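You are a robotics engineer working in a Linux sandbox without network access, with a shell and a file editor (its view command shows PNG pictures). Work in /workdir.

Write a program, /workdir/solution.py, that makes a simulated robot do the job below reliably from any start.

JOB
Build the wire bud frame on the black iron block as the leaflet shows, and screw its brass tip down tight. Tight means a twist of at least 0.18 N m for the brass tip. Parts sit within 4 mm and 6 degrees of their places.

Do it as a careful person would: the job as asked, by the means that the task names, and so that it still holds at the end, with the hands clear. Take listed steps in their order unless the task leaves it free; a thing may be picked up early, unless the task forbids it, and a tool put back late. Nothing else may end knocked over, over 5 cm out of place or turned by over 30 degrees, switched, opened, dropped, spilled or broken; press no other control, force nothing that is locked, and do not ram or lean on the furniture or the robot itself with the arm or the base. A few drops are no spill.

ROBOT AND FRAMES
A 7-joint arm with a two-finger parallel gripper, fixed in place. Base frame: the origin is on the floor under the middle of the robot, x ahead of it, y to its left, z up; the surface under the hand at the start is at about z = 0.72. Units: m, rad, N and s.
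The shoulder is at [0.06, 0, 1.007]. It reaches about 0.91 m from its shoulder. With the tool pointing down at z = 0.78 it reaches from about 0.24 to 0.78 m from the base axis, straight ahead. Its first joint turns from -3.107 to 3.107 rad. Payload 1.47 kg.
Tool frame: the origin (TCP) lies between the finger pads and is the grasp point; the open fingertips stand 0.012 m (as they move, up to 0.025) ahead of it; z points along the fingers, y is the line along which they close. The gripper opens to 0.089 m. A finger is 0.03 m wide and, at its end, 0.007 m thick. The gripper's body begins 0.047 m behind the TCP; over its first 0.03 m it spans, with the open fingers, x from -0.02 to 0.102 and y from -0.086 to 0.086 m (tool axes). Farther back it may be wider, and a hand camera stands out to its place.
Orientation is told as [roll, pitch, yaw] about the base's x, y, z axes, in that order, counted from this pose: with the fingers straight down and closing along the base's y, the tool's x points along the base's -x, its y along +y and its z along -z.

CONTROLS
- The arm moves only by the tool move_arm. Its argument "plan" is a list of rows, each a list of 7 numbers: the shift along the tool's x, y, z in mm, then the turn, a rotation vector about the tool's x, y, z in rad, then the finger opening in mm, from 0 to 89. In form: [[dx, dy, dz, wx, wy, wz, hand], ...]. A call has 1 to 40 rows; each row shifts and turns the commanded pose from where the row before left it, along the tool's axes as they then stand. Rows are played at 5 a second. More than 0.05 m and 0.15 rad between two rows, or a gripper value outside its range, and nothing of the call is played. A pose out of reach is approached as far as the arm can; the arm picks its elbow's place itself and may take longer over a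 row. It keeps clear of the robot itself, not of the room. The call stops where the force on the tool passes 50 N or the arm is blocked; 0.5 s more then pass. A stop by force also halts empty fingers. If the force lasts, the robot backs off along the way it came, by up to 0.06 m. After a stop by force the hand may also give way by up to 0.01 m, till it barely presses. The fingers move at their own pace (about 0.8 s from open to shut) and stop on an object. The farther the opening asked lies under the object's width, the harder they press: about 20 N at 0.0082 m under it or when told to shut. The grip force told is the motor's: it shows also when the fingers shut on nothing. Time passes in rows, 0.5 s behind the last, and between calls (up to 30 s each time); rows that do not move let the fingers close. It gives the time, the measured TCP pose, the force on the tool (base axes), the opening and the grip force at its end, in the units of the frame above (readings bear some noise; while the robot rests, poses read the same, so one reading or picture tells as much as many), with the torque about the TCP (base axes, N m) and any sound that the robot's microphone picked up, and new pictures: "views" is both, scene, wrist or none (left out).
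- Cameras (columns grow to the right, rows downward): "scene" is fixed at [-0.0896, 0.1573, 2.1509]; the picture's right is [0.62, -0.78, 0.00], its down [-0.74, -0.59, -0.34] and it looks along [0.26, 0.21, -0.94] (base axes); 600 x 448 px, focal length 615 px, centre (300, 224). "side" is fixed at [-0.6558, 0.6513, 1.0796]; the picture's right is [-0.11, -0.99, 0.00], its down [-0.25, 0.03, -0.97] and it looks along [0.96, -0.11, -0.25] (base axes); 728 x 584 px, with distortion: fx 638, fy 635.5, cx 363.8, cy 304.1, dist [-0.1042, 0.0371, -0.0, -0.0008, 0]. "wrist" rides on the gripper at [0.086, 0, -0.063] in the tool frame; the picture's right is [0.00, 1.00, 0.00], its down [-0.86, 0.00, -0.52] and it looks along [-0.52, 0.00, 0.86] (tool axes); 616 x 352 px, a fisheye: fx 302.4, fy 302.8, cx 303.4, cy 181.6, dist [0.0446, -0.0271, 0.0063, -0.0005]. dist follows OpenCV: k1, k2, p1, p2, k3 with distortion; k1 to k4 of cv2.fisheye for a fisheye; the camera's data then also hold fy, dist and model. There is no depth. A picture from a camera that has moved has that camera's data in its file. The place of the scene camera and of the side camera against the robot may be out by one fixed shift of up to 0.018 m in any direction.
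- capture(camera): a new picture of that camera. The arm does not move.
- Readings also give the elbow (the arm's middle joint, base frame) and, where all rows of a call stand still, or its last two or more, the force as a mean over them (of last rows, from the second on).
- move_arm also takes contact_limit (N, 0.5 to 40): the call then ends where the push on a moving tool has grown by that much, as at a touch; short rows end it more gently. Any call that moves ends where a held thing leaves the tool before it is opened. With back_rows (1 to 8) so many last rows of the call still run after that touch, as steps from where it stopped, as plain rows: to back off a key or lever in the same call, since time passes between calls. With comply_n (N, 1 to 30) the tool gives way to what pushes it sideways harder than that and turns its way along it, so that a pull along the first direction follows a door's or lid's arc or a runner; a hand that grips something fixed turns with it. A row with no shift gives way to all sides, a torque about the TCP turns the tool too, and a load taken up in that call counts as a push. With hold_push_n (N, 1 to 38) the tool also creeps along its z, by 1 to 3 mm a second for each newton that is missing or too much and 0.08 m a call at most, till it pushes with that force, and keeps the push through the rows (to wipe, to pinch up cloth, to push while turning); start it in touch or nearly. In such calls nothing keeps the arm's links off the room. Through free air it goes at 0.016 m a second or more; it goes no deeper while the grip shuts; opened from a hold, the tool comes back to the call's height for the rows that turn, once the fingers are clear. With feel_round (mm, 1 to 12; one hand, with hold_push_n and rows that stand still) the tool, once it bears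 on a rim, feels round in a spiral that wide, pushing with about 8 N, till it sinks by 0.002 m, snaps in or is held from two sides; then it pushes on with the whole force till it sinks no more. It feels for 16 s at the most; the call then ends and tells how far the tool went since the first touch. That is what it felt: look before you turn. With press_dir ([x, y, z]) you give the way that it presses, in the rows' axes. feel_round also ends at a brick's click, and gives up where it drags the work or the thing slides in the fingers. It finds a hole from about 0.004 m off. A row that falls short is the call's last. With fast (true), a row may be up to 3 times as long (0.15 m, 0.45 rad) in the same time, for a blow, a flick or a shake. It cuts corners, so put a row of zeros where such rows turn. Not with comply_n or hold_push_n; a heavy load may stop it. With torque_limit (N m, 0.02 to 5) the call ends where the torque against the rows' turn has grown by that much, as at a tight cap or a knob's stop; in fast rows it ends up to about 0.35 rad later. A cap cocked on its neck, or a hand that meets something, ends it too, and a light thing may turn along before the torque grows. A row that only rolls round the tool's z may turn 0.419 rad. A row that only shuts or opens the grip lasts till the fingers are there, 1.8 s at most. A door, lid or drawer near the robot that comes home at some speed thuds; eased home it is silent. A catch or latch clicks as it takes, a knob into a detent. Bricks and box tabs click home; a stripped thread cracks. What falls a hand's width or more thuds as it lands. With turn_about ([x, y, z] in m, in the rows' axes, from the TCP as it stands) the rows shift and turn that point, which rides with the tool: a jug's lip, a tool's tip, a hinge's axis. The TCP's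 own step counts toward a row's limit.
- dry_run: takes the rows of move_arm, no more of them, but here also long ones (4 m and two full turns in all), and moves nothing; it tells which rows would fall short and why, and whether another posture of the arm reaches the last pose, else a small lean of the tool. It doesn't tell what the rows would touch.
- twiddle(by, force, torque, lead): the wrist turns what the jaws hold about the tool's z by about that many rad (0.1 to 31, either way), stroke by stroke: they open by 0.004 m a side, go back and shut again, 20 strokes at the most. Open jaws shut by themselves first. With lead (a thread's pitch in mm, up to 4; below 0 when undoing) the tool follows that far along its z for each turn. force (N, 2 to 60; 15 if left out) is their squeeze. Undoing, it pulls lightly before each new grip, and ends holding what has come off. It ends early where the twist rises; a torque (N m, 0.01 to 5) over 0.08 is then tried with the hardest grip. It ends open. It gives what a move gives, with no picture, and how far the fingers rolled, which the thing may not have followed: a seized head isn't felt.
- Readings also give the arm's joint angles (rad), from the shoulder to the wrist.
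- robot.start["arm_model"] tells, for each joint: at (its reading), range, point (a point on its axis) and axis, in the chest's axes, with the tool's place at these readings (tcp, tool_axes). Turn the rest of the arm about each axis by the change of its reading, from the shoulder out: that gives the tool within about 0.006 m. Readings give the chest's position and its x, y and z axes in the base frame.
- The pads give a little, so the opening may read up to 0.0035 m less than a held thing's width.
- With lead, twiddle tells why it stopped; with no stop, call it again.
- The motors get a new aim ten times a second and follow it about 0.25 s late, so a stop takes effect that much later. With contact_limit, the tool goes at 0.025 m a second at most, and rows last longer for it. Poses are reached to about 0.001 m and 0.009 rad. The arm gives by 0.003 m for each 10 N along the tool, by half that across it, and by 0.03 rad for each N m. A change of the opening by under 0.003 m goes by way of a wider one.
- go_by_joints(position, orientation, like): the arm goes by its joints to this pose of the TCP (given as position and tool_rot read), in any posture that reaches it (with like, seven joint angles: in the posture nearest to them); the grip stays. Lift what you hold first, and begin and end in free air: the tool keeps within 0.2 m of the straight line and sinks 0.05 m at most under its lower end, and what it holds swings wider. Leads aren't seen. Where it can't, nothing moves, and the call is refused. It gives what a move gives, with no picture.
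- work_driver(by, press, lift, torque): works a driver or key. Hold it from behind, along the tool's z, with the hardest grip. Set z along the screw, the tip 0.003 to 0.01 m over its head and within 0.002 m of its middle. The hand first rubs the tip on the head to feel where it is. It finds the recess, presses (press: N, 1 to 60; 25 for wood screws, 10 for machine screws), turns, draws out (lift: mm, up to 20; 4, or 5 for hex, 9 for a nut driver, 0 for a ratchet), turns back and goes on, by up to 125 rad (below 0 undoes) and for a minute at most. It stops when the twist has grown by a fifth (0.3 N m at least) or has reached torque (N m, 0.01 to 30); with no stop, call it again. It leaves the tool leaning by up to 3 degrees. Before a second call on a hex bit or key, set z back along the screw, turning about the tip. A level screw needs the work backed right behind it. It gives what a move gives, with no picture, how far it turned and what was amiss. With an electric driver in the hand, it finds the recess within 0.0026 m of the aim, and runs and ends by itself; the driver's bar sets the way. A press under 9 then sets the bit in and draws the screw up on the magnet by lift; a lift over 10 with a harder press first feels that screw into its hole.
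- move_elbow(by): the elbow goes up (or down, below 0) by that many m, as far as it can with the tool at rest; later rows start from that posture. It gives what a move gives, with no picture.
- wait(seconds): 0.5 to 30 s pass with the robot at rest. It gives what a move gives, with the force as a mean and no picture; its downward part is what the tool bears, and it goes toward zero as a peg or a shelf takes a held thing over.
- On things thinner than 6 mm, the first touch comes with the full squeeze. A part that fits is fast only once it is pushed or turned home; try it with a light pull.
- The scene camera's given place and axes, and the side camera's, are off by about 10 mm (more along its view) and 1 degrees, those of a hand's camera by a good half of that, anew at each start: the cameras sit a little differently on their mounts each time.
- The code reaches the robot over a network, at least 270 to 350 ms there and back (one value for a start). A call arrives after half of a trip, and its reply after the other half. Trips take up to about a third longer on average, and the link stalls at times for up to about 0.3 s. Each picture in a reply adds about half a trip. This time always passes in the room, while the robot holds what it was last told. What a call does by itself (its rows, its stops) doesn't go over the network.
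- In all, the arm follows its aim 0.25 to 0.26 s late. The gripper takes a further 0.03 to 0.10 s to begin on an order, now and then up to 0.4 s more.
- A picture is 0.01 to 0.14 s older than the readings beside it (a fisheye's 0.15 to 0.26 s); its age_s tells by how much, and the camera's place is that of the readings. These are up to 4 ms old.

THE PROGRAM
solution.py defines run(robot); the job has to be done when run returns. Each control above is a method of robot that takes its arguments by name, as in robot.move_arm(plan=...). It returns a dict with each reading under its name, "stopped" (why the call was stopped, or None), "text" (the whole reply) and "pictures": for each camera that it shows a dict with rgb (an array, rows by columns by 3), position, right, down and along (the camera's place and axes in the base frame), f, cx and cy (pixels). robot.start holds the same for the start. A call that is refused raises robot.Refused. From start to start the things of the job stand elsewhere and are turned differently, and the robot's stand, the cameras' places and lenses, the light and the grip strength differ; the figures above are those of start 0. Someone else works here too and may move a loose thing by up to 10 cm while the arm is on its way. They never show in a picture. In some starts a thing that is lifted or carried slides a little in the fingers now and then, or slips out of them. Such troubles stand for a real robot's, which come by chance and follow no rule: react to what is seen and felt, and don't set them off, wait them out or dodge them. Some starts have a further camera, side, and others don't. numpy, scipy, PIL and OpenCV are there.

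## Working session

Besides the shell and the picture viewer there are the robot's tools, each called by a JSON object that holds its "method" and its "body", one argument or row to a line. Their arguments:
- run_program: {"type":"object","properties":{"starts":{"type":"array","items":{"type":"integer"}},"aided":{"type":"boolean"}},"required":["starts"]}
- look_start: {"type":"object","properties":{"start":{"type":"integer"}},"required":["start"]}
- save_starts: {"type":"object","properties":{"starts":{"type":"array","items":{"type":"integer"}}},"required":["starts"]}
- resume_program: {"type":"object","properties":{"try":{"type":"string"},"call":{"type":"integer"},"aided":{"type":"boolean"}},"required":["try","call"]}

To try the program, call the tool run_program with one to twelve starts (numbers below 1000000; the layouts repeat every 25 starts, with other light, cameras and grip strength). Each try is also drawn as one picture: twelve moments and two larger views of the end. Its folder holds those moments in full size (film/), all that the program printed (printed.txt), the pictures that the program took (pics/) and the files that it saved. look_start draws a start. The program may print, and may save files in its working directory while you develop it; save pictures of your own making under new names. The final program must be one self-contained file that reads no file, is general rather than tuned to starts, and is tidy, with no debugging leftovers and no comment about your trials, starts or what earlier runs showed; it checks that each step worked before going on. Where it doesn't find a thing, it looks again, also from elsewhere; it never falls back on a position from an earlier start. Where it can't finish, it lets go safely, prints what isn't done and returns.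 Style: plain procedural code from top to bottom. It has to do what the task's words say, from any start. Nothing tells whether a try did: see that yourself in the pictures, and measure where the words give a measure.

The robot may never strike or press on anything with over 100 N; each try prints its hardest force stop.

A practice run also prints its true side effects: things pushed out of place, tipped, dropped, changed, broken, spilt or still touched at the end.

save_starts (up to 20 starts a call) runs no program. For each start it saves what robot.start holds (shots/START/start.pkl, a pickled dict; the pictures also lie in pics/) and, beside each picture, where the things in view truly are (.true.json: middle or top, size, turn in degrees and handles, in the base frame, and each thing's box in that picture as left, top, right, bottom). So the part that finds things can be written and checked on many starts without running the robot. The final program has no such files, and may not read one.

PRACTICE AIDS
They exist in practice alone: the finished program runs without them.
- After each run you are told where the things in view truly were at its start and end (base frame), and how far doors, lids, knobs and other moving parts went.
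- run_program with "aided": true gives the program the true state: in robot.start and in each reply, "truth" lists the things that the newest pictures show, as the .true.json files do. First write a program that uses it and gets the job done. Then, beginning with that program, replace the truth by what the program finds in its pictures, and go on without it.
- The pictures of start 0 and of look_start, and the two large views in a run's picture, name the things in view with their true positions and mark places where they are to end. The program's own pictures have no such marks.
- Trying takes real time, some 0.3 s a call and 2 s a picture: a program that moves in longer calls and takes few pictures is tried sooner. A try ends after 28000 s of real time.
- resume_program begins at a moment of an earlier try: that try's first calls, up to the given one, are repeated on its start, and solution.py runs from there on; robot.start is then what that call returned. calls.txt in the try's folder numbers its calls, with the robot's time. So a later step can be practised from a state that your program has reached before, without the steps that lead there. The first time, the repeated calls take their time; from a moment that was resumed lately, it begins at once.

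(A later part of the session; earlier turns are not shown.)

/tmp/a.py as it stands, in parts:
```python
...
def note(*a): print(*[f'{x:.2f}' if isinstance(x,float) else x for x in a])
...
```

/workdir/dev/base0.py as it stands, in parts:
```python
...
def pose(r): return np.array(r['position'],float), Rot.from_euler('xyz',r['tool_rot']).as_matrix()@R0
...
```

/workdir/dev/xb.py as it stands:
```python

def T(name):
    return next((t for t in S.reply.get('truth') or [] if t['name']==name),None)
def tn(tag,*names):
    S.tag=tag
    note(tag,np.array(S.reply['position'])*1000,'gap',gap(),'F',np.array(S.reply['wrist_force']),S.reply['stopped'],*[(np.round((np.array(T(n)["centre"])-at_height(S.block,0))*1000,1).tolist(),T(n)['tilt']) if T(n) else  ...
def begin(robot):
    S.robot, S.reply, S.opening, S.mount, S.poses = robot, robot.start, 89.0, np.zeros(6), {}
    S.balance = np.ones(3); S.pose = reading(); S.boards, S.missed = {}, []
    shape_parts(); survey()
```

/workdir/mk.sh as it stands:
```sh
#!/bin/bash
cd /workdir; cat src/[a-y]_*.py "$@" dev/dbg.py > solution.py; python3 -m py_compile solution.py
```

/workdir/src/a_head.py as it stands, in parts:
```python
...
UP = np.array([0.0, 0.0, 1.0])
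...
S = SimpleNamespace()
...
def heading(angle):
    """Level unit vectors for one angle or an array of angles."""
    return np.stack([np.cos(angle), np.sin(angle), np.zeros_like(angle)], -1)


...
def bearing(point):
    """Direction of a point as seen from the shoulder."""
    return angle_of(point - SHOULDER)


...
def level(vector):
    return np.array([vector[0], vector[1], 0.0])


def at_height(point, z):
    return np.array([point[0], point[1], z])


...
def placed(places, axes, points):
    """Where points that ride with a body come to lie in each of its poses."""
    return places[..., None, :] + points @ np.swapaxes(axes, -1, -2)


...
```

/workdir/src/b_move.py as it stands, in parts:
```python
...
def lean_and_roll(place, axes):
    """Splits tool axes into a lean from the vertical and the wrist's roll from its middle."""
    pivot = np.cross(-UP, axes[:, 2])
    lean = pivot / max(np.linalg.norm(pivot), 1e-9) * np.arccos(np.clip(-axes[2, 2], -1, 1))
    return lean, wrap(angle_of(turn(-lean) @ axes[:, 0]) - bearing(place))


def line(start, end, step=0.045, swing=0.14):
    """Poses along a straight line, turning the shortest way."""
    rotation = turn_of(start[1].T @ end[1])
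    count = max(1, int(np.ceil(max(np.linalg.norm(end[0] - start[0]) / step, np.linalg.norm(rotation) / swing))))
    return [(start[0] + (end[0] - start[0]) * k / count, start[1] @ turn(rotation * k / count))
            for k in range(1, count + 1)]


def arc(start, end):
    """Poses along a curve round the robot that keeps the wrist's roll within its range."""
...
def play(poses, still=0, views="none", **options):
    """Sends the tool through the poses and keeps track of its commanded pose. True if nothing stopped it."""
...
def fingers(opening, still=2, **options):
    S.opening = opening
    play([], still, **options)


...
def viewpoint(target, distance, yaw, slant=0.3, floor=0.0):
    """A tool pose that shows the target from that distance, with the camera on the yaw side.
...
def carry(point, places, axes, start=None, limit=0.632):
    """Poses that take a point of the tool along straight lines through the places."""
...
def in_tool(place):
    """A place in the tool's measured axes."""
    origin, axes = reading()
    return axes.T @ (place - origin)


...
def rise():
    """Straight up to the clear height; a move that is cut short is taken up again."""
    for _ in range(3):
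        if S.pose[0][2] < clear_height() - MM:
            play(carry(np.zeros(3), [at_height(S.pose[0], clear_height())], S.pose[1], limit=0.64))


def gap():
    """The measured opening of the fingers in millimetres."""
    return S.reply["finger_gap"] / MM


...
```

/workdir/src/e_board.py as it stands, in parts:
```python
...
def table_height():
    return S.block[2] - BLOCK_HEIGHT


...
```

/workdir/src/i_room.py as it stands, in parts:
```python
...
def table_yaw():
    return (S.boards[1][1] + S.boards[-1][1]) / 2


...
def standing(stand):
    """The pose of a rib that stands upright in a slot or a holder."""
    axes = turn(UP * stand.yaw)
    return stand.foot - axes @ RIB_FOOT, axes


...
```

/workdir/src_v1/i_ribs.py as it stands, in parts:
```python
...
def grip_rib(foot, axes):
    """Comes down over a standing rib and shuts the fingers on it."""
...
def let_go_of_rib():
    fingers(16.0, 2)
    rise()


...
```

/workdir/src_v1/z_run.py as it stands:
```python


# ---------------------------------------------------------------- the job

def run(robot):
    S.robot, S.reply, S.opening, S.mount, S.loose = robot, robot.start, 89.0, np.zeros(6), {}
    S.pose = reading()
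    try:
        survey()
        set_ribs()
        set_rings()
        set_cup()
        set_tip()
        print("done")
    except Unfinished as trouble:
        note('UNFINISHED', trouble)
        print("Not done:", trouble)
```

View /tmp/a.png

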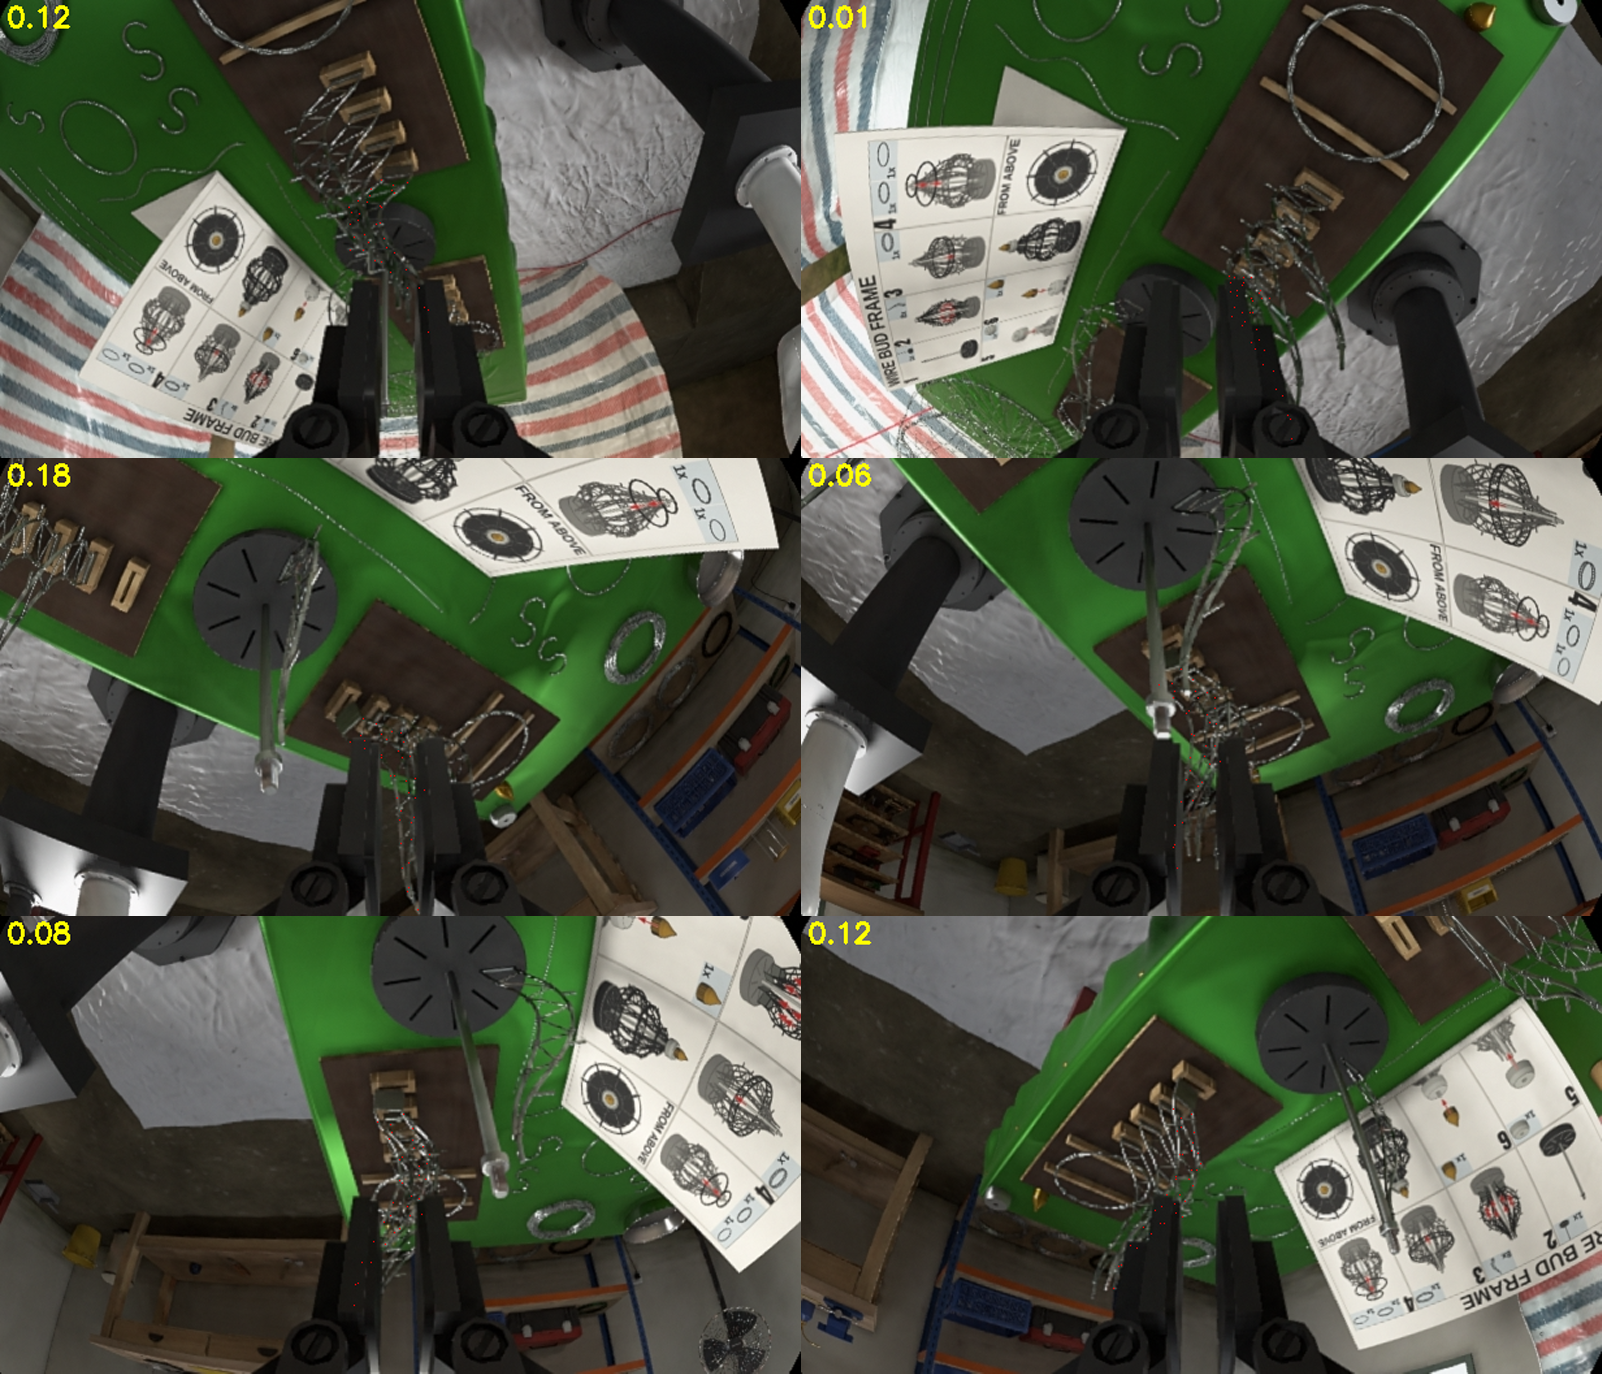

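```bash
cd /workdir && cat > dev/x18.py <<'EOF'

X = SimpleNamespace()
def ribs():
    return [(np.array(t['centre']), t['tilt']) for t in S.reply.get('truth') or [] if t['name'] == 'wire rib']
def drop(h, out):
    if not grip_rib(h):
        note('SKIP', gap()); let_go_of_rib(); h.filled = False; return
    foot = in_tool(h.foot) * [1, 0, 1]
    height = X.rng.uniform(0.13, 0.25)
    poses = line(S.pose, (S.pose[0] + 0.024 * UP, S.pose[1]), 0.008)
    over = h.foot + out * heading(h.yaw) + level(X.rng.uniform(-0.004, 0.004, 3))
    poses += carry(foot, [over + 0.06 * UP, over + height * UP], S.pose[1], poses[-1])
    play(poses)
    lean = np.linalg.norm(lean_and_roll(*S.pose)[0]); g = gap()
    fingers(12.0, 10); rise(); h.filled = False
    fall = at_height(h.foot + 0.04 * heading(table_yaw()), table_height())
    play(arc(S.pose, viewpoint(fall, 0.45, bearing(fall), 0.35, 1.05)), still=2, views='both')
    stands = [placed(*standing(o), np.array([[0.025, 0, 0.007]]))[0] for o in S.holders if o.filled]
    new = [(c, t) for c, t in ribs() if all(np.linalg.norm(c - k) > 0.006 for k in X.known) and (t > 6 or all(np.linalg.norm(c - k) > 0.015 for k in stands))]
    X.known += [c for c, t in new]
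    note('DROP', out, S.holders.index(h) if False else X.i, height, 'lean', lean, 'gap', g, [(round((c - h.foot) @ heading(h.yaw) * 1000), round((c - h.foot) @ heading(h.yaw + np.pi / 2) * h.side * 1000), round(c[2] * 1000), t) for c, t in new])
def run(robot):
    X.rng = np.random.default_rng(int(robot.start['pictures']['wrist']['rgb'].sum())); X.known = []
    begin(robot)
    flip = int(X.rng.integers(2))
    for X.i, h in enumerate(S.holders):
        drop(h, 0.07 * ((X.i + flip) % 2))
EOF
./mk.sh src/z_run.py dev/xb.py dev/x18.py
```

```text
(no output)
```

{"method": "run_program", "body": {
  "starts": [200,202,204,205,207,209,210,211,213,215],
  "aided": true
}}

```text
start 200: the program ran to its end; ended at 161 s after 59 calls; force stops 0; side effects: none; picture: runs/040_start200/film.png
truly, at the start (base frame, m): iron block middle [0.286, 0.505, 0.848], turned -48.0 degrees; wire rib middle [0.159, 0.568, 0.846], turned 44.0 degrees; wire rib middle [0.13, 0.598, 0.846], turned 44.0 degrees; wire rib middle [0.101, 0.629, 0.846], turned 44.0 degrees; wire rib middle [0.072, 0.659, 0.846], turned 44.0 degrees; wire rib middle [0.346, 0.391, 0.846], turned 45.0 degrees; wire rib middle [0.375, 0.362, 0.846], turned 45.0 degrees; wire rib middle [0.405, 0.332, 0.846], turned 45.0 degrees; wire rib middle [0.435, 0.302, 0.846], turned 45.0 degrees; woven wire band middle [-0.003, 0.749, 0.74], turned -46.0 degrees; large twisted hoop middle [0.523, 0.225, 0.744], turned -45.0 degrees; small twisted hoop middle [-0.003, 0.749, 0.744], turned -46.0 degrees; crown cup middle [0.666, 0.132, 0.731], turned 139.0 degrees; brass tip middle [0.415, 0.17, 0.742], turned -37.0 degrees; parts board middle [0.059, 0.684, 0.733], turned -46.0 degrees
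truly, at the end (base frame, m): iron block middle [0.286, 0.505, 0.848], turned -48.0 degrees; wire rib middle [0.243, 0.477, 0.752], turned 43.0 degrees; wire rib middle [0.138, 0.59, 0.846], turned 44.0 degrees; wire rib middle [0.252, 0.627, 0.73], turned 74.0 degrees; wire rib middle [0.234, 0.663, 0.733], turned 93.0 degrees; wire rib middle [0.358, 0.475, 0.75], turned 52.0 degrees; wire rib middle [0.396, 0.443, 0.746], turned 53.0 degrees; wire rib middle [0.605, 0.457, 0.725], turned 142.0 degrees; wire rib middle [0.488, 0.35, 0.846], turned 46.0 degrees; woven wire band middle [-0.003, 0.749, 0.74], turned -46.0 degrees; large twisted hoop middle [0.523, 0.225, 0.744], turned -45.0 degrees; small twisted hoop middle [-0.003, 0.749, 0.744], turned -46.0 degrees; crown cup middle [0.666, 0.132, 0.731], turned 139.0 degrees; brass tip middle [0.415, 0.17, 0.742], turned -37.0 degrees; parts board middle [0.466, 0.282, 0.733], turned -45.0 degrees; wire S-hook middle [0.58, 0.424, 0.722], turned 70.0 degrees

start 202: the program ran to its end; ended at 172 s after 59 calls; force stops 0; side effects: none; picture: runs/040_start202/film.png
truly, at the start (base frame, m): iron block middle [0.661, -0.025, 0.848], turned -83.0 degrees; wire rib middle [0.625, 0.106, 0.846], turned 0.0 degrees; wire rib middle [0.625, 0.148, 0.846], turned 0.0 degrees; wire rib middle [0.625, 0.19, 0.846], turned 0.0 degrees; wire rib middle [0.625, 0.232, 0.846], turned 0.0 degrees; wire rib middle [0.615, -0.155, 0.846], turned 2.0 degrees; wire rib middle [0.617, -0.197, 0.846], turned 2.0 degrees; wire rib middle [0.618, -0.239, 0.846], turned 2.0 degrees; wire rib middle [0.62, -0.281, 0.846], turned 2.0 degrees; woven wire band middle [0.633, 0.349, 0.74], turned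 -90.0 degrees; large twisted hoop middle [0.632, -0.397, 0.744], turned -88.0 degrees; small twisted hoop middle [0.633, 0.349, 0.744], turned -90.0 degrees; crown cup middle [0.524, -0.596, 0.731], turned 3.0 degrees; brass tip middle [0.581, -0.525, 0.742], turned 103.0 degrees; parts board middle [0.629, -0.317, 0.733], turned -88.0 degrees
truly, at the end (base frame, m): iron block middle [0.661, -0.025, 0.848], turned -83.0 degrees; wire rib middle [0.741, 0.012, 0.727], turned 42.0 degrees; wire rib middle [0.743, 0.082, 0.73], turned 48.0 degrees; wire rib middle [0.74, 0.103, 0.733], turned 47.0 degrees; wire rib middle [0.757, 0.141, 0.734], turned 37.0 degrees; wire rib middle [0.605, -0.033, 0.753], turned 2.0 degrees; wire rib middle [0.613, -0.084, 0.754], turned 0.0 degrees; wire rib middle [0.617, -0.118, 0.756], turned 0.0 degrees; wire rib middle [0.79, -0.225, 0.728], turned -103.0 degrees; woven wire band middle [0.633, 0.349, 0.74], turned -90.0 degrees; large twisted hoop middle [0.632, -0.397, 0.744], turned -88.0 degrees; small twisted hoop middle [0.633, 0.349, 0.744], turned -90.0 degrees; crown cup middle [0.524, -0.596, 0.731], turned 3.0 degrees; brass tip middle [0.581, -0.525, 0.742], turned 103.0 degrees; parts board middle [0.629, -0.317, 0.733], turned -88.0 degrees; wire S-hook middle [0.81, -0.31, 0.722], turned 25.0 degrees

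start 204: the program ran to its end; ended at 160 s after 60 calls; force stops 0; side effects: none; picture: runs/040_start204/film.png
truly, at the start (base frame, m): iron block middle [0.594, 0.02, 0.848], turned -90.0 degrees; wire rib middle [0.551, 0.169, 0.846], turned -2.0 degrees; wire rib middle [0.553, 0.211, 0.846], turned -2.0 degrees; wire rib middle [0.554, 0.253, 0.846], turned -2.0 degrees; wire rib middle [0.556, 0.295, 0.846], turned -2.0 degrees; wire rib middle [0.563, -0.11, 0.846], turned -1.0 degrees; wire rib middle [0.563, -0.152, 0.846], turned -1.0 degrees; wire rib middle [0.562, -0.194, 0.846], turned -1.0 degrees; wire rib middle [0.561, -0.236, 0.846], turned -1.0 degrees; woven wire band middle [0.568, 0.412, 0.74], turned -92.0 degrees; large twisted hoop middle [0.567, -0.352, 0.744], turned -91.0 degrees; small twisted hoop middle [0.568, 0.412, 0.744], turned -92.0 degrees; crown cup middle [0.58, -0.528, 0.731], turned -71.0 degrees; brass tip middle [0.46, -0.533, 0.738], turned 49.0 degrees; parts board middle [0.568, -0.272, 0.733], turned -91.0 degrees
truly, at the end (base frame, m): iron block middle [0.594, 0.02, 0.848], turned -90.0 degrees; wire rib middle [0.549, 0.08, 0.751], turned 0.0 degrees; wire rib middle [0.552, 0.2, 0.846], turned -2.0 degrees; wire rib middle [0.544, 0.214, 0.86], turned -10.0 degrees; wire rib middle [0.567, 0.409, 0.751], turned -3.0 degrees; wire rib middle [0.625, -0.065, 0.748], turned 11.0 degrees; wire rib middle [0.78, -0.217, 0.727], turned 84.0 degrees; wire rib middle [0.761, -0.229, 0.73], turned 100.0 degrees; wire rib middle [0.798, -0.247, 0.732], turned -96.0 degrees; woven wire band middle [0.568, 0.412, 0.74], turned -92.0 degrees; large twisted hoop middle [0.567, -0.352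, 0.744], turned -91.0 degrees; small twisted hoop middle [0.568, 0.412, 0.744], turned -92.0 degrees; crown cup middle [0.58, -0.528, 0.731], turned -71.0 degrees; brass tip middle [0.46, -0.533, 0.738], turned 49.0 degrees; parts board middle [0.568, -0.272, 0.733], turned -91.0 degrees; wire S-hook middle [0.76, -0.26, 0.722], turned 25.0 degrees

start 205: the program ran to its end; ended at 172 s after 59 calls; force stops 0; side effects: none; picture: runs/040_start205/film.png
truly, at the start (base frame, m): iron block middle [0.632, 0.023, 0.848], turned -1.0 degrees; wire rib middle [0.668, 0.157, 0.846], turned 3.0 degrees; wire rib middle [0.665, 0.199, 0.846], turned 3.0 degrees; wire rib middle [0.663, 0.241, 0.846], turned 3.0 degrees; wire rib middle [0.66, 0.283, 0.846], turned 3.0 degrees; wire rib middle [0.665, -0.115, 0.846], turned 1.0 degrees; wire rib middle [0.666, -0.157, 0.846], turned 1.0 degrees; wire rib middle [0.666, -0.199, 0.846], turned 1.0 degrees; wire rib middle [0.667, -0.241, 0.846], turned 1.0 degrees; woven wire band middle [0.661, 0.401, 0.74], turned -87.0 degrees; large twisted hoop middle [0.676, -0.358, 0.744], turned -89.0 degrees; small twisted hoop middle [0.661, 0.401, 0.744], turned -87.0 degrees; crown cup middle [0.769, -0.118, 0.74], turned 49.0 degrees; brass tip middle [0.59, -0.134, 0.747], turned 97.0 degrees; parts board middle [0.667, 0.311, 0.733], turned -87.0 degrees
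truly, at the end (base frame, m): iron block middle [0.632, 0.023, 0.848], turned -1.0 degrees; wire rib middle [0.787, 0.083, 0.728], turned 35.0 degrees; wire rib middle [0.795, 0.073, 0.73], turned 24.0 degrees; wire rib middle [0.806, 0.136, 0.733], turned 37.0 degrees; wire rib middle [0.781, 0.164, 0.738], turned 21.0 degrees; wire rib middle [0.665, -0.114, 0.846], turned 1.0 degrees; wire rib middle [0.665, -0.155, 0.846], turned 1.0 degrees; wire rib middle [0.831, -0.171, 0.729], turned -96.0 degrees; wire rib middle [0.813, -0.261, 0.731], turned 101.0 degrees; woven wire band middle [0.661, 0.401, 0.74], turned -87.0 degrees; large twisted hoop middle [0.676, -0.358, 0.744], turned -89.0 degrees; small twisted hoop middle [0.661, 0.401, 0.744], turned -87.0 degrees; crown cup middle [0.769, -0.118, 0.74], turned 49.0 degrees; brass tip middle [0.59, -0.134, 0.747], turned 97.0 degrees; parts board middle [0.675, -0.278, 0.733], turned -89.0 degrees; wire S-hook middle [0.86, -0.26, 0.722], turned 25.0 degrees

start 207: the program ran to its end; ended at 161 s after 58 calls; force stops 0; side effects: none; picture: runs/040_start207/film.png
truly, at the start (base frame, m): iron block middle [0.656, -0.031, 0.848], turned -96.0 degrees; wire rib middle [0.621, 0.106, 0.846], turned 0.0 degrees; wire rib middle [0.621, 0.148, 0.846], turned 0.0 degrees; wire rib middle [0.621, 0.19, 0.846], turned 0.0 degrees; wire rib middle [0.621, 0.232, 0.846], turned 0.0 degrees; wire rib middle [0.621, -0.168, 0.846], turned 0.0 degrees; wire rib middle [0.621, -0.21, 0.846], turned 0.0 degrees; wire rib middle [0.621, -0.252, 0.846], turned 0.0 degrees; wire rib middle [0.621, -0.294, 0.846], turned 0.0 degrees; woven wire band middle [0.629, 0.35, 0.74], turned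 -90.0 degrees; large twisted hoop middle [0.629, -0.41, 0.744], turned -90.0 degrees; small twisted hoop middle [0.629, 0.35, 0.744], turned -90.0 degrees; crown cup middle [0.599, -0.588, 0.731], turned 56.0 degrees; brass tip middle [0.591, -0.513, 0.747], turned 5.0 degrees; parts board middle [0.629, -0.33, 0.733], turned -90.0 degrees
truly, at the end (base frame, m): iron block middle [0.656, -0.031, 0.848], turned -96.0 degrees; wire rib middle [0.618, 0.018, 0.752], turned -2.0 degrees; wire rib middle [0.621, 0.138, 0.846], turned 0.0 degrees; wire rib middle [0.728, 0.12, 0.755], turned 58.0 degrees; wire rib middle [0.615, 0.164, 0.848], turned -35.0 degrees; wire rib middle [0.724, -0.086, 0.728], turned -41.0 degrees; wire rib middle [0.722, -0.125, 0.734], turned -36.0 degrees; wire rib middle [0.742, -0.144, 0.735], turned -28.0 degrees; wire rib middle [0.737, -0.179, 0.736], turned -22.0 degrees; woven wire band middle [0.629, 0.35, 0.74], turned -90.0 degrees; large twisted hoop middle [0.629, -0.41, 0.744], turned -90.0 degrees; small twisted hoop middle [0.629, 0.35, 0.744], turned -90.0 degrees; crown cup middle [0.599, -0.588, 0.731], turned 56.0 degrees; brass tip middle [0.591, -0.513, 0.747], turned 5.0 degrees; parts board middle [0.629, -0.33, 0.733], turned -90.0 degrees; wire S-hook middle [0.81, -0.31, 0.722], turned 25.0 degrees

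start 209: the program ran to its end; ended at 176 s after 63 calls; force stops 0; side effects: none; picture: runs/040_start209/film.png
truly, at the start (base frame, m): iron block middle [0.393, 0.474, 0.848], turned -38.0 degrees; wire rib middle [0.276, 0.584, 0.846], turned 46.0 degrees; wire rib middle [0.246, 0.614, 0.846], turned 46.0 degrees; wire rib middle [0.215, 0.643, 0.846], turned 46.0 degrees; wire rib middle [0.185, 0.672, 0.846], turned 46.0 degrees; wire rib middle [0.487, 0.391, 0.846], turned 45.0 degrees; wire rib middle [0.517, 0.362, 0.846], turned 45.0 degrees; wire rib middle [0.546, 0.332, 0.846], turned 45.0 degrees; wire rib middle [0.576, 0.302, 0.846], turned 45.0 degrees; woven wire band middle [0.106, 0.759, 0.74], turned -44.0 degrees; large twisted hoop middle [0.664, 0.225, 0.744], turned -45.0 degrees; small twisted hoop middle [0.106, 0.759, 0.744], turned -44.0 degrees; crown cup middle [0.519, 0.198, 0.735], turned 129.0 degrees; brass tip middle [0.567, 0.141, 0.738], turned 134.0 degrees; parts board middle [0.607, 0.282, 0.733], turned -45.0 degrees
truly, at the end (base frame, m): iron block middle [0.393, 0.474, 0.848], turned -38.0 degrees; wire rib middle [0.284, 0.577, 0.846], turned 46.0 degrees; wire rib middle [0.271, 0.581, 0.858], turned 27.0 degrees; wire rib middle [0.356, 0.631, 0.733], turned 85.0 degrees; wire rib middle [0.193, 0.664, 0.846], turned 46.0 degrees; wire rib middle [0.66, 0.488, 0.726], turned 114.0 degrees; wire rib middle [0.691, 0.503, 0.729], turned 146.0 degrees; wire rib middle [0.64, 0.515, 0.731], turned -50.0 degrees; wire rib middle [0.588, 0.469, 0.738], turned 14.0 degrees; woven wire band middle [0.106, 0.759, 0.74], turned -44.0 degrees; large twisted hoop middle [0.664, 0.225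, 0.744], turned -45.0 degrees; small twisted hoop middle [0.106, 0.759, 0.744], turned -44.0 degrees; crown cup middle [0.519, 0.198, 0.735], turned 129.0 degrees; brass tip middle [0.567, 0.141, 0.738], turned 134.0 degrees; parts board middle [0.607, 0.282, 0.733], turned -45.0 degrees; wire S-hook middle [0.721, 0.424, 0.722], turned 70.0 degrees

start 210: the program ran to its end; ended at 168 s after 62 calls; force stops 0; side effects: none; picture: runs/040_start210/film.png
truly, at the start (base frame, m): iron block middle [0.571, 0.017, 0.848], turned -16.0 degrees; wire rib middle [0.567, 0.16, 0.846], turned -2.0 degrees; wire rib middle [0.568, 0.202, 0.846], turned -2.0 degrees; wire rib middle [0.57, 0.244, 0.846], turned -2.0 degrees; wire rib middle [0.571, 0.286, 0.846], turned -2.0 degrees; wire rib middle [0.578, -0.142, 0.846], turned -2.0 degrees; wire rib middle [0.577, -0.184, 0.846], turned -2.0 degrees; wire rib middle [0.575, -0.226, 0.846], turned -2.0 degrees; wire rib middle [0.574, -0.268, 0.846], turned -2.0 degrees; woven wire band middle [0.584, 0.403, 0.74], turned -92.0 degrees; large twisted hoop middle [0.578, -0.385, 0.744], turned -92.0 degrees; small twisted hoop middle [0.584, 0.403, 0.744], turned -92.0 degrees; crown cup middle [0.569, -0.511, 0.736], turned -64.0 degrees; brass tip middle [0.504, -0.181, 0.747], turned 171.0 degrees; parts board middle [0.581, -0.305, 0.733], turned -92.0 degrees; wire S-hook middle [0.76, -0.26, 0.722], turned 25.0 degrees
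truly, at the end (base frame, m): iron block middle [0.571, 0.017, 0.848], turned -16.0 degrees; wire rib middle [0.683, 0.064, 0.727], turned 56.0 degrees; wire rib middle [0.562, 0.079, 0.752], turned -1.0 degrees; wire rib middle [0.57, 0.114, 0.754], turned 0.0 degrees; wire rib middle [0.637, 0.177, 0.738], turned 33.0 degrees; wire rib middle [0.771, -0.195, 0.726], turned 85.0 degrees; wire rib middle [0.777, -0.159, 0.727], turned -116.0 degrees; wire rib middle [0.643, -0.231, 0.846], turned -2.0 degrees; wire rib middle [0.739, -0.173, 0.733], turned -38.0 degrees; woven wire band middle [0.584, 0.403, 0.74], turned -92.0 degrees; large twisted hoop middle [0.578, -0.385, 0.744], turned -92.0 degrees; small twisted hoop middle [0.584, 0.403, 0.744], turned -92.0 degrees; crown cup middle [0.569, -0.511, 0.736], turned -64.0 degrees; brass tip middle [0.504, -0.181, 0.747], turned 171.0 degrees; parts board middle [0.581, -0.305, 0.733], turned -92.0 degrees; wire S-hook middle [0.75, -0.34, 0.722], turned 75.0 degrees

start 211: the program ran to its end; ended at 172 s after 62 calls; force stops 0; side effects: none; picture: runs/040_start211/film.png
truly, at the start (base frame, m): iron block middle [0.395, 0.419, 0.848], turned -38.0 degrees; wire rib middle [0.293, 0.514, 0.846], turned 45.0 degrees; wire rib middle [0.264, 0.544, 0.846], turned 45.0 degrees; wire rib middle [0.234, 0.574, 0.846], turned 45.0 degrees; wire rib middle [0.204, 0.603, 0.846], turned 45.0 degrees; wire rib middle [0.487, 0.321, 0.846], turned 45.0 degrees; wire rib middle [0.517, 0.291, 0.846], turned 45.0 degrees; wire rib middle [0.546, 0.261, 0.846], turned 45.0 degrees; wire rib middle [0.576, 0.231, 0.846], turned 45.0 degrees; woven wire band middle [0.127, 0.692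, 0.74], turned -45.0 degrees; large twisted hoop middle [0.664, 0.155, 0.744], turned -45.0 degrees; small twisted hoop middle [0.127, 0.692, 0.744], turned -45.0 degrees; crown cup middle [0.721, 0.013, 0.731], turned 58.0 degrees; brass tip middle [0.66, 0.351, 0.738], turned -93.0 degrees; parts board middle [0.607, 0.211, 0.733], turned -45.0 degrees; long piece of binding wire middle [0.399, 0.603, 0.721]
truly, at the end (base frame, m): iron block middle [0.395, 0.419, 0.848], turned -38.0 degrees; wire rib middle [0.282, 0.674, 0.731], turned -135.0 degrees; wire rib middle [0.434, 0.573, 0.728], turned 99.0 degrees; wire rib middle [0.406, 0.623, 0.728], turned 88.0 degrees; wire rib middle [0.376, 0.638, 0.731], turned 87.0 degrees; wire rib middle [0.452, 0.382, 0.783], turned 46.0 degrees; wire rib middle [0.516, 0.291, 0.846], turned 45.0 degrees; wire rib middle [0.565, 0.379, 0.733], turned -7.0 degrees; wire rib middle [0.702, 0.309, 0.732], turned 150.0 degrees; woven wire band middle [0.127, 0.692, 0.74], turned -45.0 degrees; large twisted hoop middle [0.664, 0.155, 0.744], turned -45.0 degrees; small twisted hoop middle [0.127, 0.692, 0.744], turned -45.0 degrees; crown cup middle [0.721, 0.013, 0.731], turned 58.0 degrees; brass tip middle [0.66, 0.351, 0.738], turned -93.0 degrees; parts board middle [0.607, 0.211, 0.733], turned -45.0 degrees; wire S-hook middle [0.721, 0.353, 0.722], turned 70.0 degrees

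start 213: the program ran to its end; ended at 163 s after 59 calls; force stops 0; side effects: none; picture: runs/040_start213/film.png
truly, at the start (base frame, m): iron block middle [0.698, -0.005, 0.848], turned -90.0 degrees; wire rib middle [0.649, 0.165, 0.846], turned 0.0 degrees; wire rib middle [0.649, 0.207, 0.846], turned 0.0 degrees; wire rib middle [0.649, 0.249, 0.846], turned 0.0 degrees; wire rib middle [0.649, 0.291, 0.846], turned 0.0 degrees; wire rib middle [0.671, -0.118, 0.846], turned 0.0 degrees; wire rib middle [0.671, -0.16, 0.846], turned 0.0 degrees; wire rib middle [0.671, -0.202, 0.846], turned 0.0 degrees; wire rib middle [0.671, -0.244, 0.846], turned 0.0 degrees; woven wire band middle [0.658, 0.409, 0.74], turned -90.0 degrees; large twisted hoop middle [0.679, -0.36, 0.744], turned -90.0 degrees; small twisted hoop middle [0.658, 0.409, 0.744], turned -90.0 degrees; crown cup middle [0.772, -0.214, 0.74], turned 102.0 degrees; brass tip middle [0.564, -0.352, 0.738], turned 146.0 degrees; parts board middle [0.679, -0.28, 0.733], turned -90.0 degrees
truly, at the end (base frame, m): iron block middle [0.698, -0.005, 0.848], turned -90.0 degrees; wire rib middle [0.797, 0.055, 0.725], turned 40.0 degrees; wire rib middle [0.793, 0.087, 0.729], turned 37.0 degrees; wire rib middle [0.769, 0.131, 0.733], turned 28.0 degrees; wire rib middle [0.794, 0.18, 0.729], turned 40.0 degrees; wire rib middle [0.802, -0.177, 0.73], turned 68.0 degrees; wire rib middle [0.852, -0.188, 0.734], turned 92.0 degrees; wire rib middle [0.671, -0.202, 0.846], turned 0.0 degrees; wire rib middle [0.84, -0.25, 0.732], turned -81.0 degrees; woven wire band middle [0.658, 0.409, 0.74], turned -90.0 degrees; large twisted hoop middle [0.679, -0.36,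 0.744], turned -90.0 degrees; small twisted hoop middle [0.658, 0.409, 0.744], turned -90.0 degrees; crown cup middle [0.771, -0.214, 0.74], turned 102.0 degrees; brass tip middle [0.564, -0.352, 0.738], turned 146.0 degrees; parts board middle [0.679, -0.28, 0.733], turned -90.0 degrees; wire S-hook middle [0.868, -0.259, 0.722], turned 29.0 degrees

start 215: the program ran to its end; ended at 179 s after 62 calls; force stops 0; side effects: bud side on the floor; picture: runs/040_start215/film.png
truly, at the start (base frame, m): iron block middle [0.487, -0.402, 0.848], turned -132.0 degrees; wire rib middle [0.588, -0.295, 0.846], turned -41.0 degrees; wire rib middle [0.615, -0.263, 0.846], turned -41.0 degrees; wire rib middle [0.643, -0.231, 0.846], turned -41.0 degrees; wire rib middle [0.67, -0.199, 0.846], turned -41.0 degrees; wire rib middle [0.398, -0.482, 0.846], turned -44.0 degrees; wire rib middle [0.369, -0.513, 0.846], turned -44.0 degrees; wire rib middle [0.34, -0.543, 0.846], turned -44.0 degrees; wire rib middle [0.31, -0.573, 0.846], turned -44.0 degrees; woven wire band middle [0.753, -0.115, 0.74], turned -131.0 degrees; large twisted hoop middle [0.236, -0.663, 0.744], turned -134.0 degrees; small twisted hoop middle [0.753, -0.115, 0.744], turned -131.0 degrees; crown cup middle [0.425, -0.58, 0.74], turned -130.0 degrees; brass tip middle [0.092, -0.773, 0.738], turned 124.0 degrees
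truly, at the end (base frame, m): iron block middle [0.487, -0.402, 0.848], turned -132.0 degrees; wire rib middle [0.61, -0.452, 0.727], turned -10.0 degrees; wire rib middle [0.64, -0.439, 0.73], turned -16.0 degrees; wire rib middle [0.649, -0.401, 0.736], turned -22.0 degrees; wire rib middle [0.702, -0.368, 0.734], turned -4.0 degrees; wire rib middle [0.099, -0.337, 0.007], turned 70.0 degrees; wire rib middle [0.363, -0.518, 0.846], turned -45.0 degrees; wire rib middle [0.486, -0.622, 0.743], turned -153.0 degrees; wire rib middle [0.311, -0.572, 0.846], turned -44.0 degrees; woven wire band middle [0.753, -0.115, 0.74], turned -131.0 degrees; large twisted hoop middle [0.236, -0.663, 0.744], turned -134.0 degrees; small twisted hoop middle [0.753, -0.115, 0.744], turned -131.0 degrees; crown cup middle [0.425, -0.58, 0.74], turned -130.0 degrees; brass tip middle [0.092, -0.773, 0.738], turned 124.0 degrees; parts board middle [0.291, -0.605, 0.733], turned -134.0 degrees; wire S-hook middle [0.424, -0.721, 0.722], turned -20.0 degrees
```

```bash
cd /workdir; for o in 0.000 0.070; do echo == $o; grep "DROP $o" runs/040_*/notes.txt | sed "s/runs.040_start//; s/.notes.txt:[^ ]* DROP [0-9.]*//; s/gap [0-9.]* //; s/lean //" | cut -c1-90; done; grep -c SKIP runs/040_*/notes.txt | tr '\n' ' '
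```

```text
== 0.000
200 0 0.153 0.000 [(9, -119, 752, 89), (11, 46, 846, 2), (12, 89, 846, 2), (11, 130, 846, 
200 2 0.207 0.000 []
200 4 0.219 0.060 [(11, -49, 846, 4), (119, -101, 730, 90)]
200 6 0.192 0.080 [(131, -105, 733, 90)]
202 1 0.193 0.000 [(8, -125, 755, 85)]
202 3 0.138 0.000 [(8, 5, 864, 0)]
202 5 0.177 0.000 [(12, -159, 754, 88), (15, -125, 756, 88)]
202 7 0.183 0.020 [(184, -54, 728, 92)]
204 0 0.238 0.000 [(19, 37, 857, 19), (11, 48, 846, 4), (11, 88, 846, 2), (11, 130, 846, 2
204 4 0.145 0.000 [(12, -169, 751, 89), (11, -49, 846, 4), (3, -35, 860, 16)]
204 6 0.213 0.000 [(19, 119, 751, 92)]
205 1 0.250 0.090 []
205 3 0.216 0.060 []
205 5 0.180 0.040 [(177, -29, 729, 92)]
205 7 0.206 0.110 [(158, 18, 731, 98)]
207 0 0.143 0.000 [(14, 36, 857, 19), (12, 48, 846, 4), (12, 88, 846, 2), (12, 130, 846, 2
207 4 0.197 0.000 [(8, -169, 752, 88), (12, -49, 846, 4), (119, -66, 756, 81)]
207 6 0.173 0.000 [(6, -65, 848, 31)]
209 0 0.174 0.000 [(13, -4, 846, 2), (13, 46, 846, 2), (12, 89, 846, 2), (12, 131, 846, 2)
209 2 0.160 0.000 [(8, -37, 858, 19)]
209 4 0.234 0.150 [(101, -105, 733, 98)]
209 6 0.139 0.080 [(12, -7, 846, 4)]
210 0 0.226 0.000 [(132, -87, 727, 92), (12, 47, 846, 2), (12, 89, 846, 2), (11, 131, 846,
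210 2 0.211 0.000 [(10, -119, 752, 88)]
210 4 0.136 0.000 [(15, -124, 754, 88)]
210 6 0.197 0.000 [(82, -102, 738, 96)]
211 1 0.212 0.000 [(19, 34, 859, 18), (12, 49, 846, 4)]
211 5 0.160 0.000 [(108, -74, 733, 98)]
211 7 0.172 0.000 [(156, 30, 732, 99)]
213 1 0.212 0.030 [(133, 61, 731, 97), (12, 49, 846, 4)]
213 3 0.173 0.010 [(192, 24, 734, 102)]
213 5 0.194 0.023 []
213 7 0.136 0.030 [(143, -71, 730, 92), (181, 2, 732, 89)]
215 1 0.232 0.000 [(-305, 98, 7, 90)]
215 3 0.185 0.000 [(12, 3, 846, 1)]
215 5 0.223 0.030 [(172, -49, 743, 91)]
215 7 0.197 0.040 []
== 0.070
200 1 0.174 0.000 [(81, -2, 846, 0)]
200 3 0.144 0.000 [(80, -96, 750, 80), (84, -47, 746, 82)]
200 5 0.179 0.000 [(242, 50, 725, 90)]
200 7 0.241 0.000 [(83, 0, 846, 0)]
202 0 0.208 0.070 [(130, -89, 727, 92), (12, 46, 846, 2), (12, 88, 846, 2), (12, 130, 846,
202 2 0.202 0.100 [(131, -61, 730, 90)]
202 4 0.146 0.050 [(128, -82, 733, 90)]
202 6 0.183 0.120 [(144, -87, 734, 89)]
204 1 0.217 0.000 [(73, -50, 748, 81)]
204 3 0.205 0.000 [(-4, -367, 864, 4), (227, 56, 725, 93)]
204 5 0.224 0.020 [(210, 27, 731, 91)]
204 7 0.218 0.050 [(248, 3, 732, 92)]
205 0 0.169 0.150 [(125, -77, 728, 93), (11, 46, 846, 2), (12, 88, 846, 2), (11, 130, 846,
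205 2 0.244 0.250 [(124, -128, 730, 93)]
205 4 0.178 0.200 [(133, -172, 730, 93), (147, -110, 733, 91)]
205 6 0.198 0.250 [(125, -122, 738, 87)]
207 1 0.160 0.050 [(147, -11, 777, 68)]
207 3 0.220 0.150 [(10, -358, 845, 7), (116, -127, 728, 92), (116, -86, 733, 90)]
207 5 0.216 0.180 [(135, -110, 735, 88)]
207 7 0.214 0.210 [(128, -118, 736, 88)]
209 1 0.166 0.050 [(204, 50, 726, 93)]
209 3 0.185 0.060 [(234, 21, 728, 91)]
209 5 0.203 0.110 [(207, -66, 733, 91)]
209 7 0.217 0.150 [(140, -113, 738, 90)]
210 1 0.223 0.030 [(205, 41, 726, 93)]
210 3 0.197 0.020 [(212, -34, 727, 92)]
210 5 0.154 0.000 [(80, 0, 846, 0)]
210 7 0.234 0.120 [(174, -105, 733, 89)]
211 0 0.186 0.010 [(116, 124, 731, 90), (11, 46, 846, 2), (12, 88, 846, 2), (11, 131, 846,
211 2 0.190 0.070 [(160, -86, 729, 92)]
211 4 0.206 0.120 [(153, -138, 728, 94), (167, -83, 729, 94), (30, -286, 783, 64)]
211 6 0.196 0.150 [(157, -93, 731, 95)]
213 0 0.240 0.190 [(161, -105, 725, 94), (12, 46, 846, 2), (12, 88, 846, 2), (12, 130, 846
213 2 0.243 0.220 [(156, -114, 728, 93)]
213 4 0.204 0.190 [(131, -113, 733, 91)]
213 6 0.148 0.160 [(157, -106, 729, 91)]
215 0 0.227 0.170 [(133, -96, 727, 92), (12, 47, 846, 2), (12, 89, 846, 2), (11, 130, 846,
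215 2 0.225 0.180 [(144, -113, 730, 91)]
215 4 0.242 0.230 [(126, -121, 733, 90)]
215 6 0.131 0.130 [(146, -103, 734, 89)]
runs/040_start200/notes.txt:0 runs/040_start202/notes.txt:0 runs/040_start204/notes.txt:1 runs/040_start205/notes.txt:0 runs/040_start207/notes.txt:1 runs/040_start209/notes.txt:0 runs/040_start210/notes.txt:0 runs/040_start211/notes.txt:1 runs/040_start213/notes.txt:0 runs/040_start215/notes.txt:0 
```

```bash
cd /workdir && ls && wc -l src/*.py && cat mk.sh && cat dev/dbg.py && df -h . | tail -1
```

```text
__pycache__
dev
he4.npy
mk.sh
nt.sh
pics
rn.sh
runs
shots
solution.py
src
src_v1
src_v2
src_v3
src_v4
src_v5
start0
tab.py
v
   205 src/a_head.py
   230 src/b_move.py
    73 src/c_cam.py
    77 src/d_block.py
    89 src/e_board.py
    27 src/f_prong.py
   184 src/g_parts.py
   117 src/g_ribspot.py
   107 src/h_survey.py
   138 src/i_room.py
   344 src/j_grip.py
   229 src/k_steps.py
   203 src/l_ribs.py
   323 src/m_fallen.py
    40 src/z_run.py
  2386 total
#!/bin/bash
cd /workdir; cat src/[a-y]_*.py "$@" dev/dbg.py > solution.py; python3 -m py_compile solution.py

import pickle as _pk
class Rec:
    def __init__(s, robot):
        s.r = robot; s.start = robot.start; s.Refused = robot.Refused; s.log = []; s.notes = []
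    def __getattr__(s, n):
        f = getattr(s.r, n)
        def g(**kw):
            r = f(**kw); d = dict(r); d['call'] = (n, kw); d['tag'] = getattr(S, 'tag', None)
            import sys
            fr = sys._getframe(1); st = []
            while fr and fr.f_code.co_name != 'run' and len(st) < 8:
                st.append(fr.f_code.co_name); fr = fr.f_back
            d['stack'] = st
            d['state'] = {k: _cp.deepcopy(v) for k, v in vars(S).items() if k not in ('robot', 'reply')}
            s.log.append(d); return r
        return g
import copy as _cp
def note(*a):
    S.robot.notes.append(f"[{len(S.robot.log)}|{S.reply['time_s']:.0f}] " + ' '.join(np.array2string(x, precision=2, suppress_small=True) if isinstance(x, np.ndarray) else f'{x:.3f}' if isinstance(x, float) else str(x) for x in a))
_run = run
def run(robot):
    R = Rec(robot)
    try:
        _run(R)
    except Exception:
        import traceback; t = traceback.format_exc(); R.notes.append(t); print(t[-400:])
    _pk.dump(R.log, open('log.pkl', 'wb')); open('notes.txt', 'w').write('\n'.join(R.notes) + '\n')
/dev/vda        252G  3.9G   78G   5% /
```

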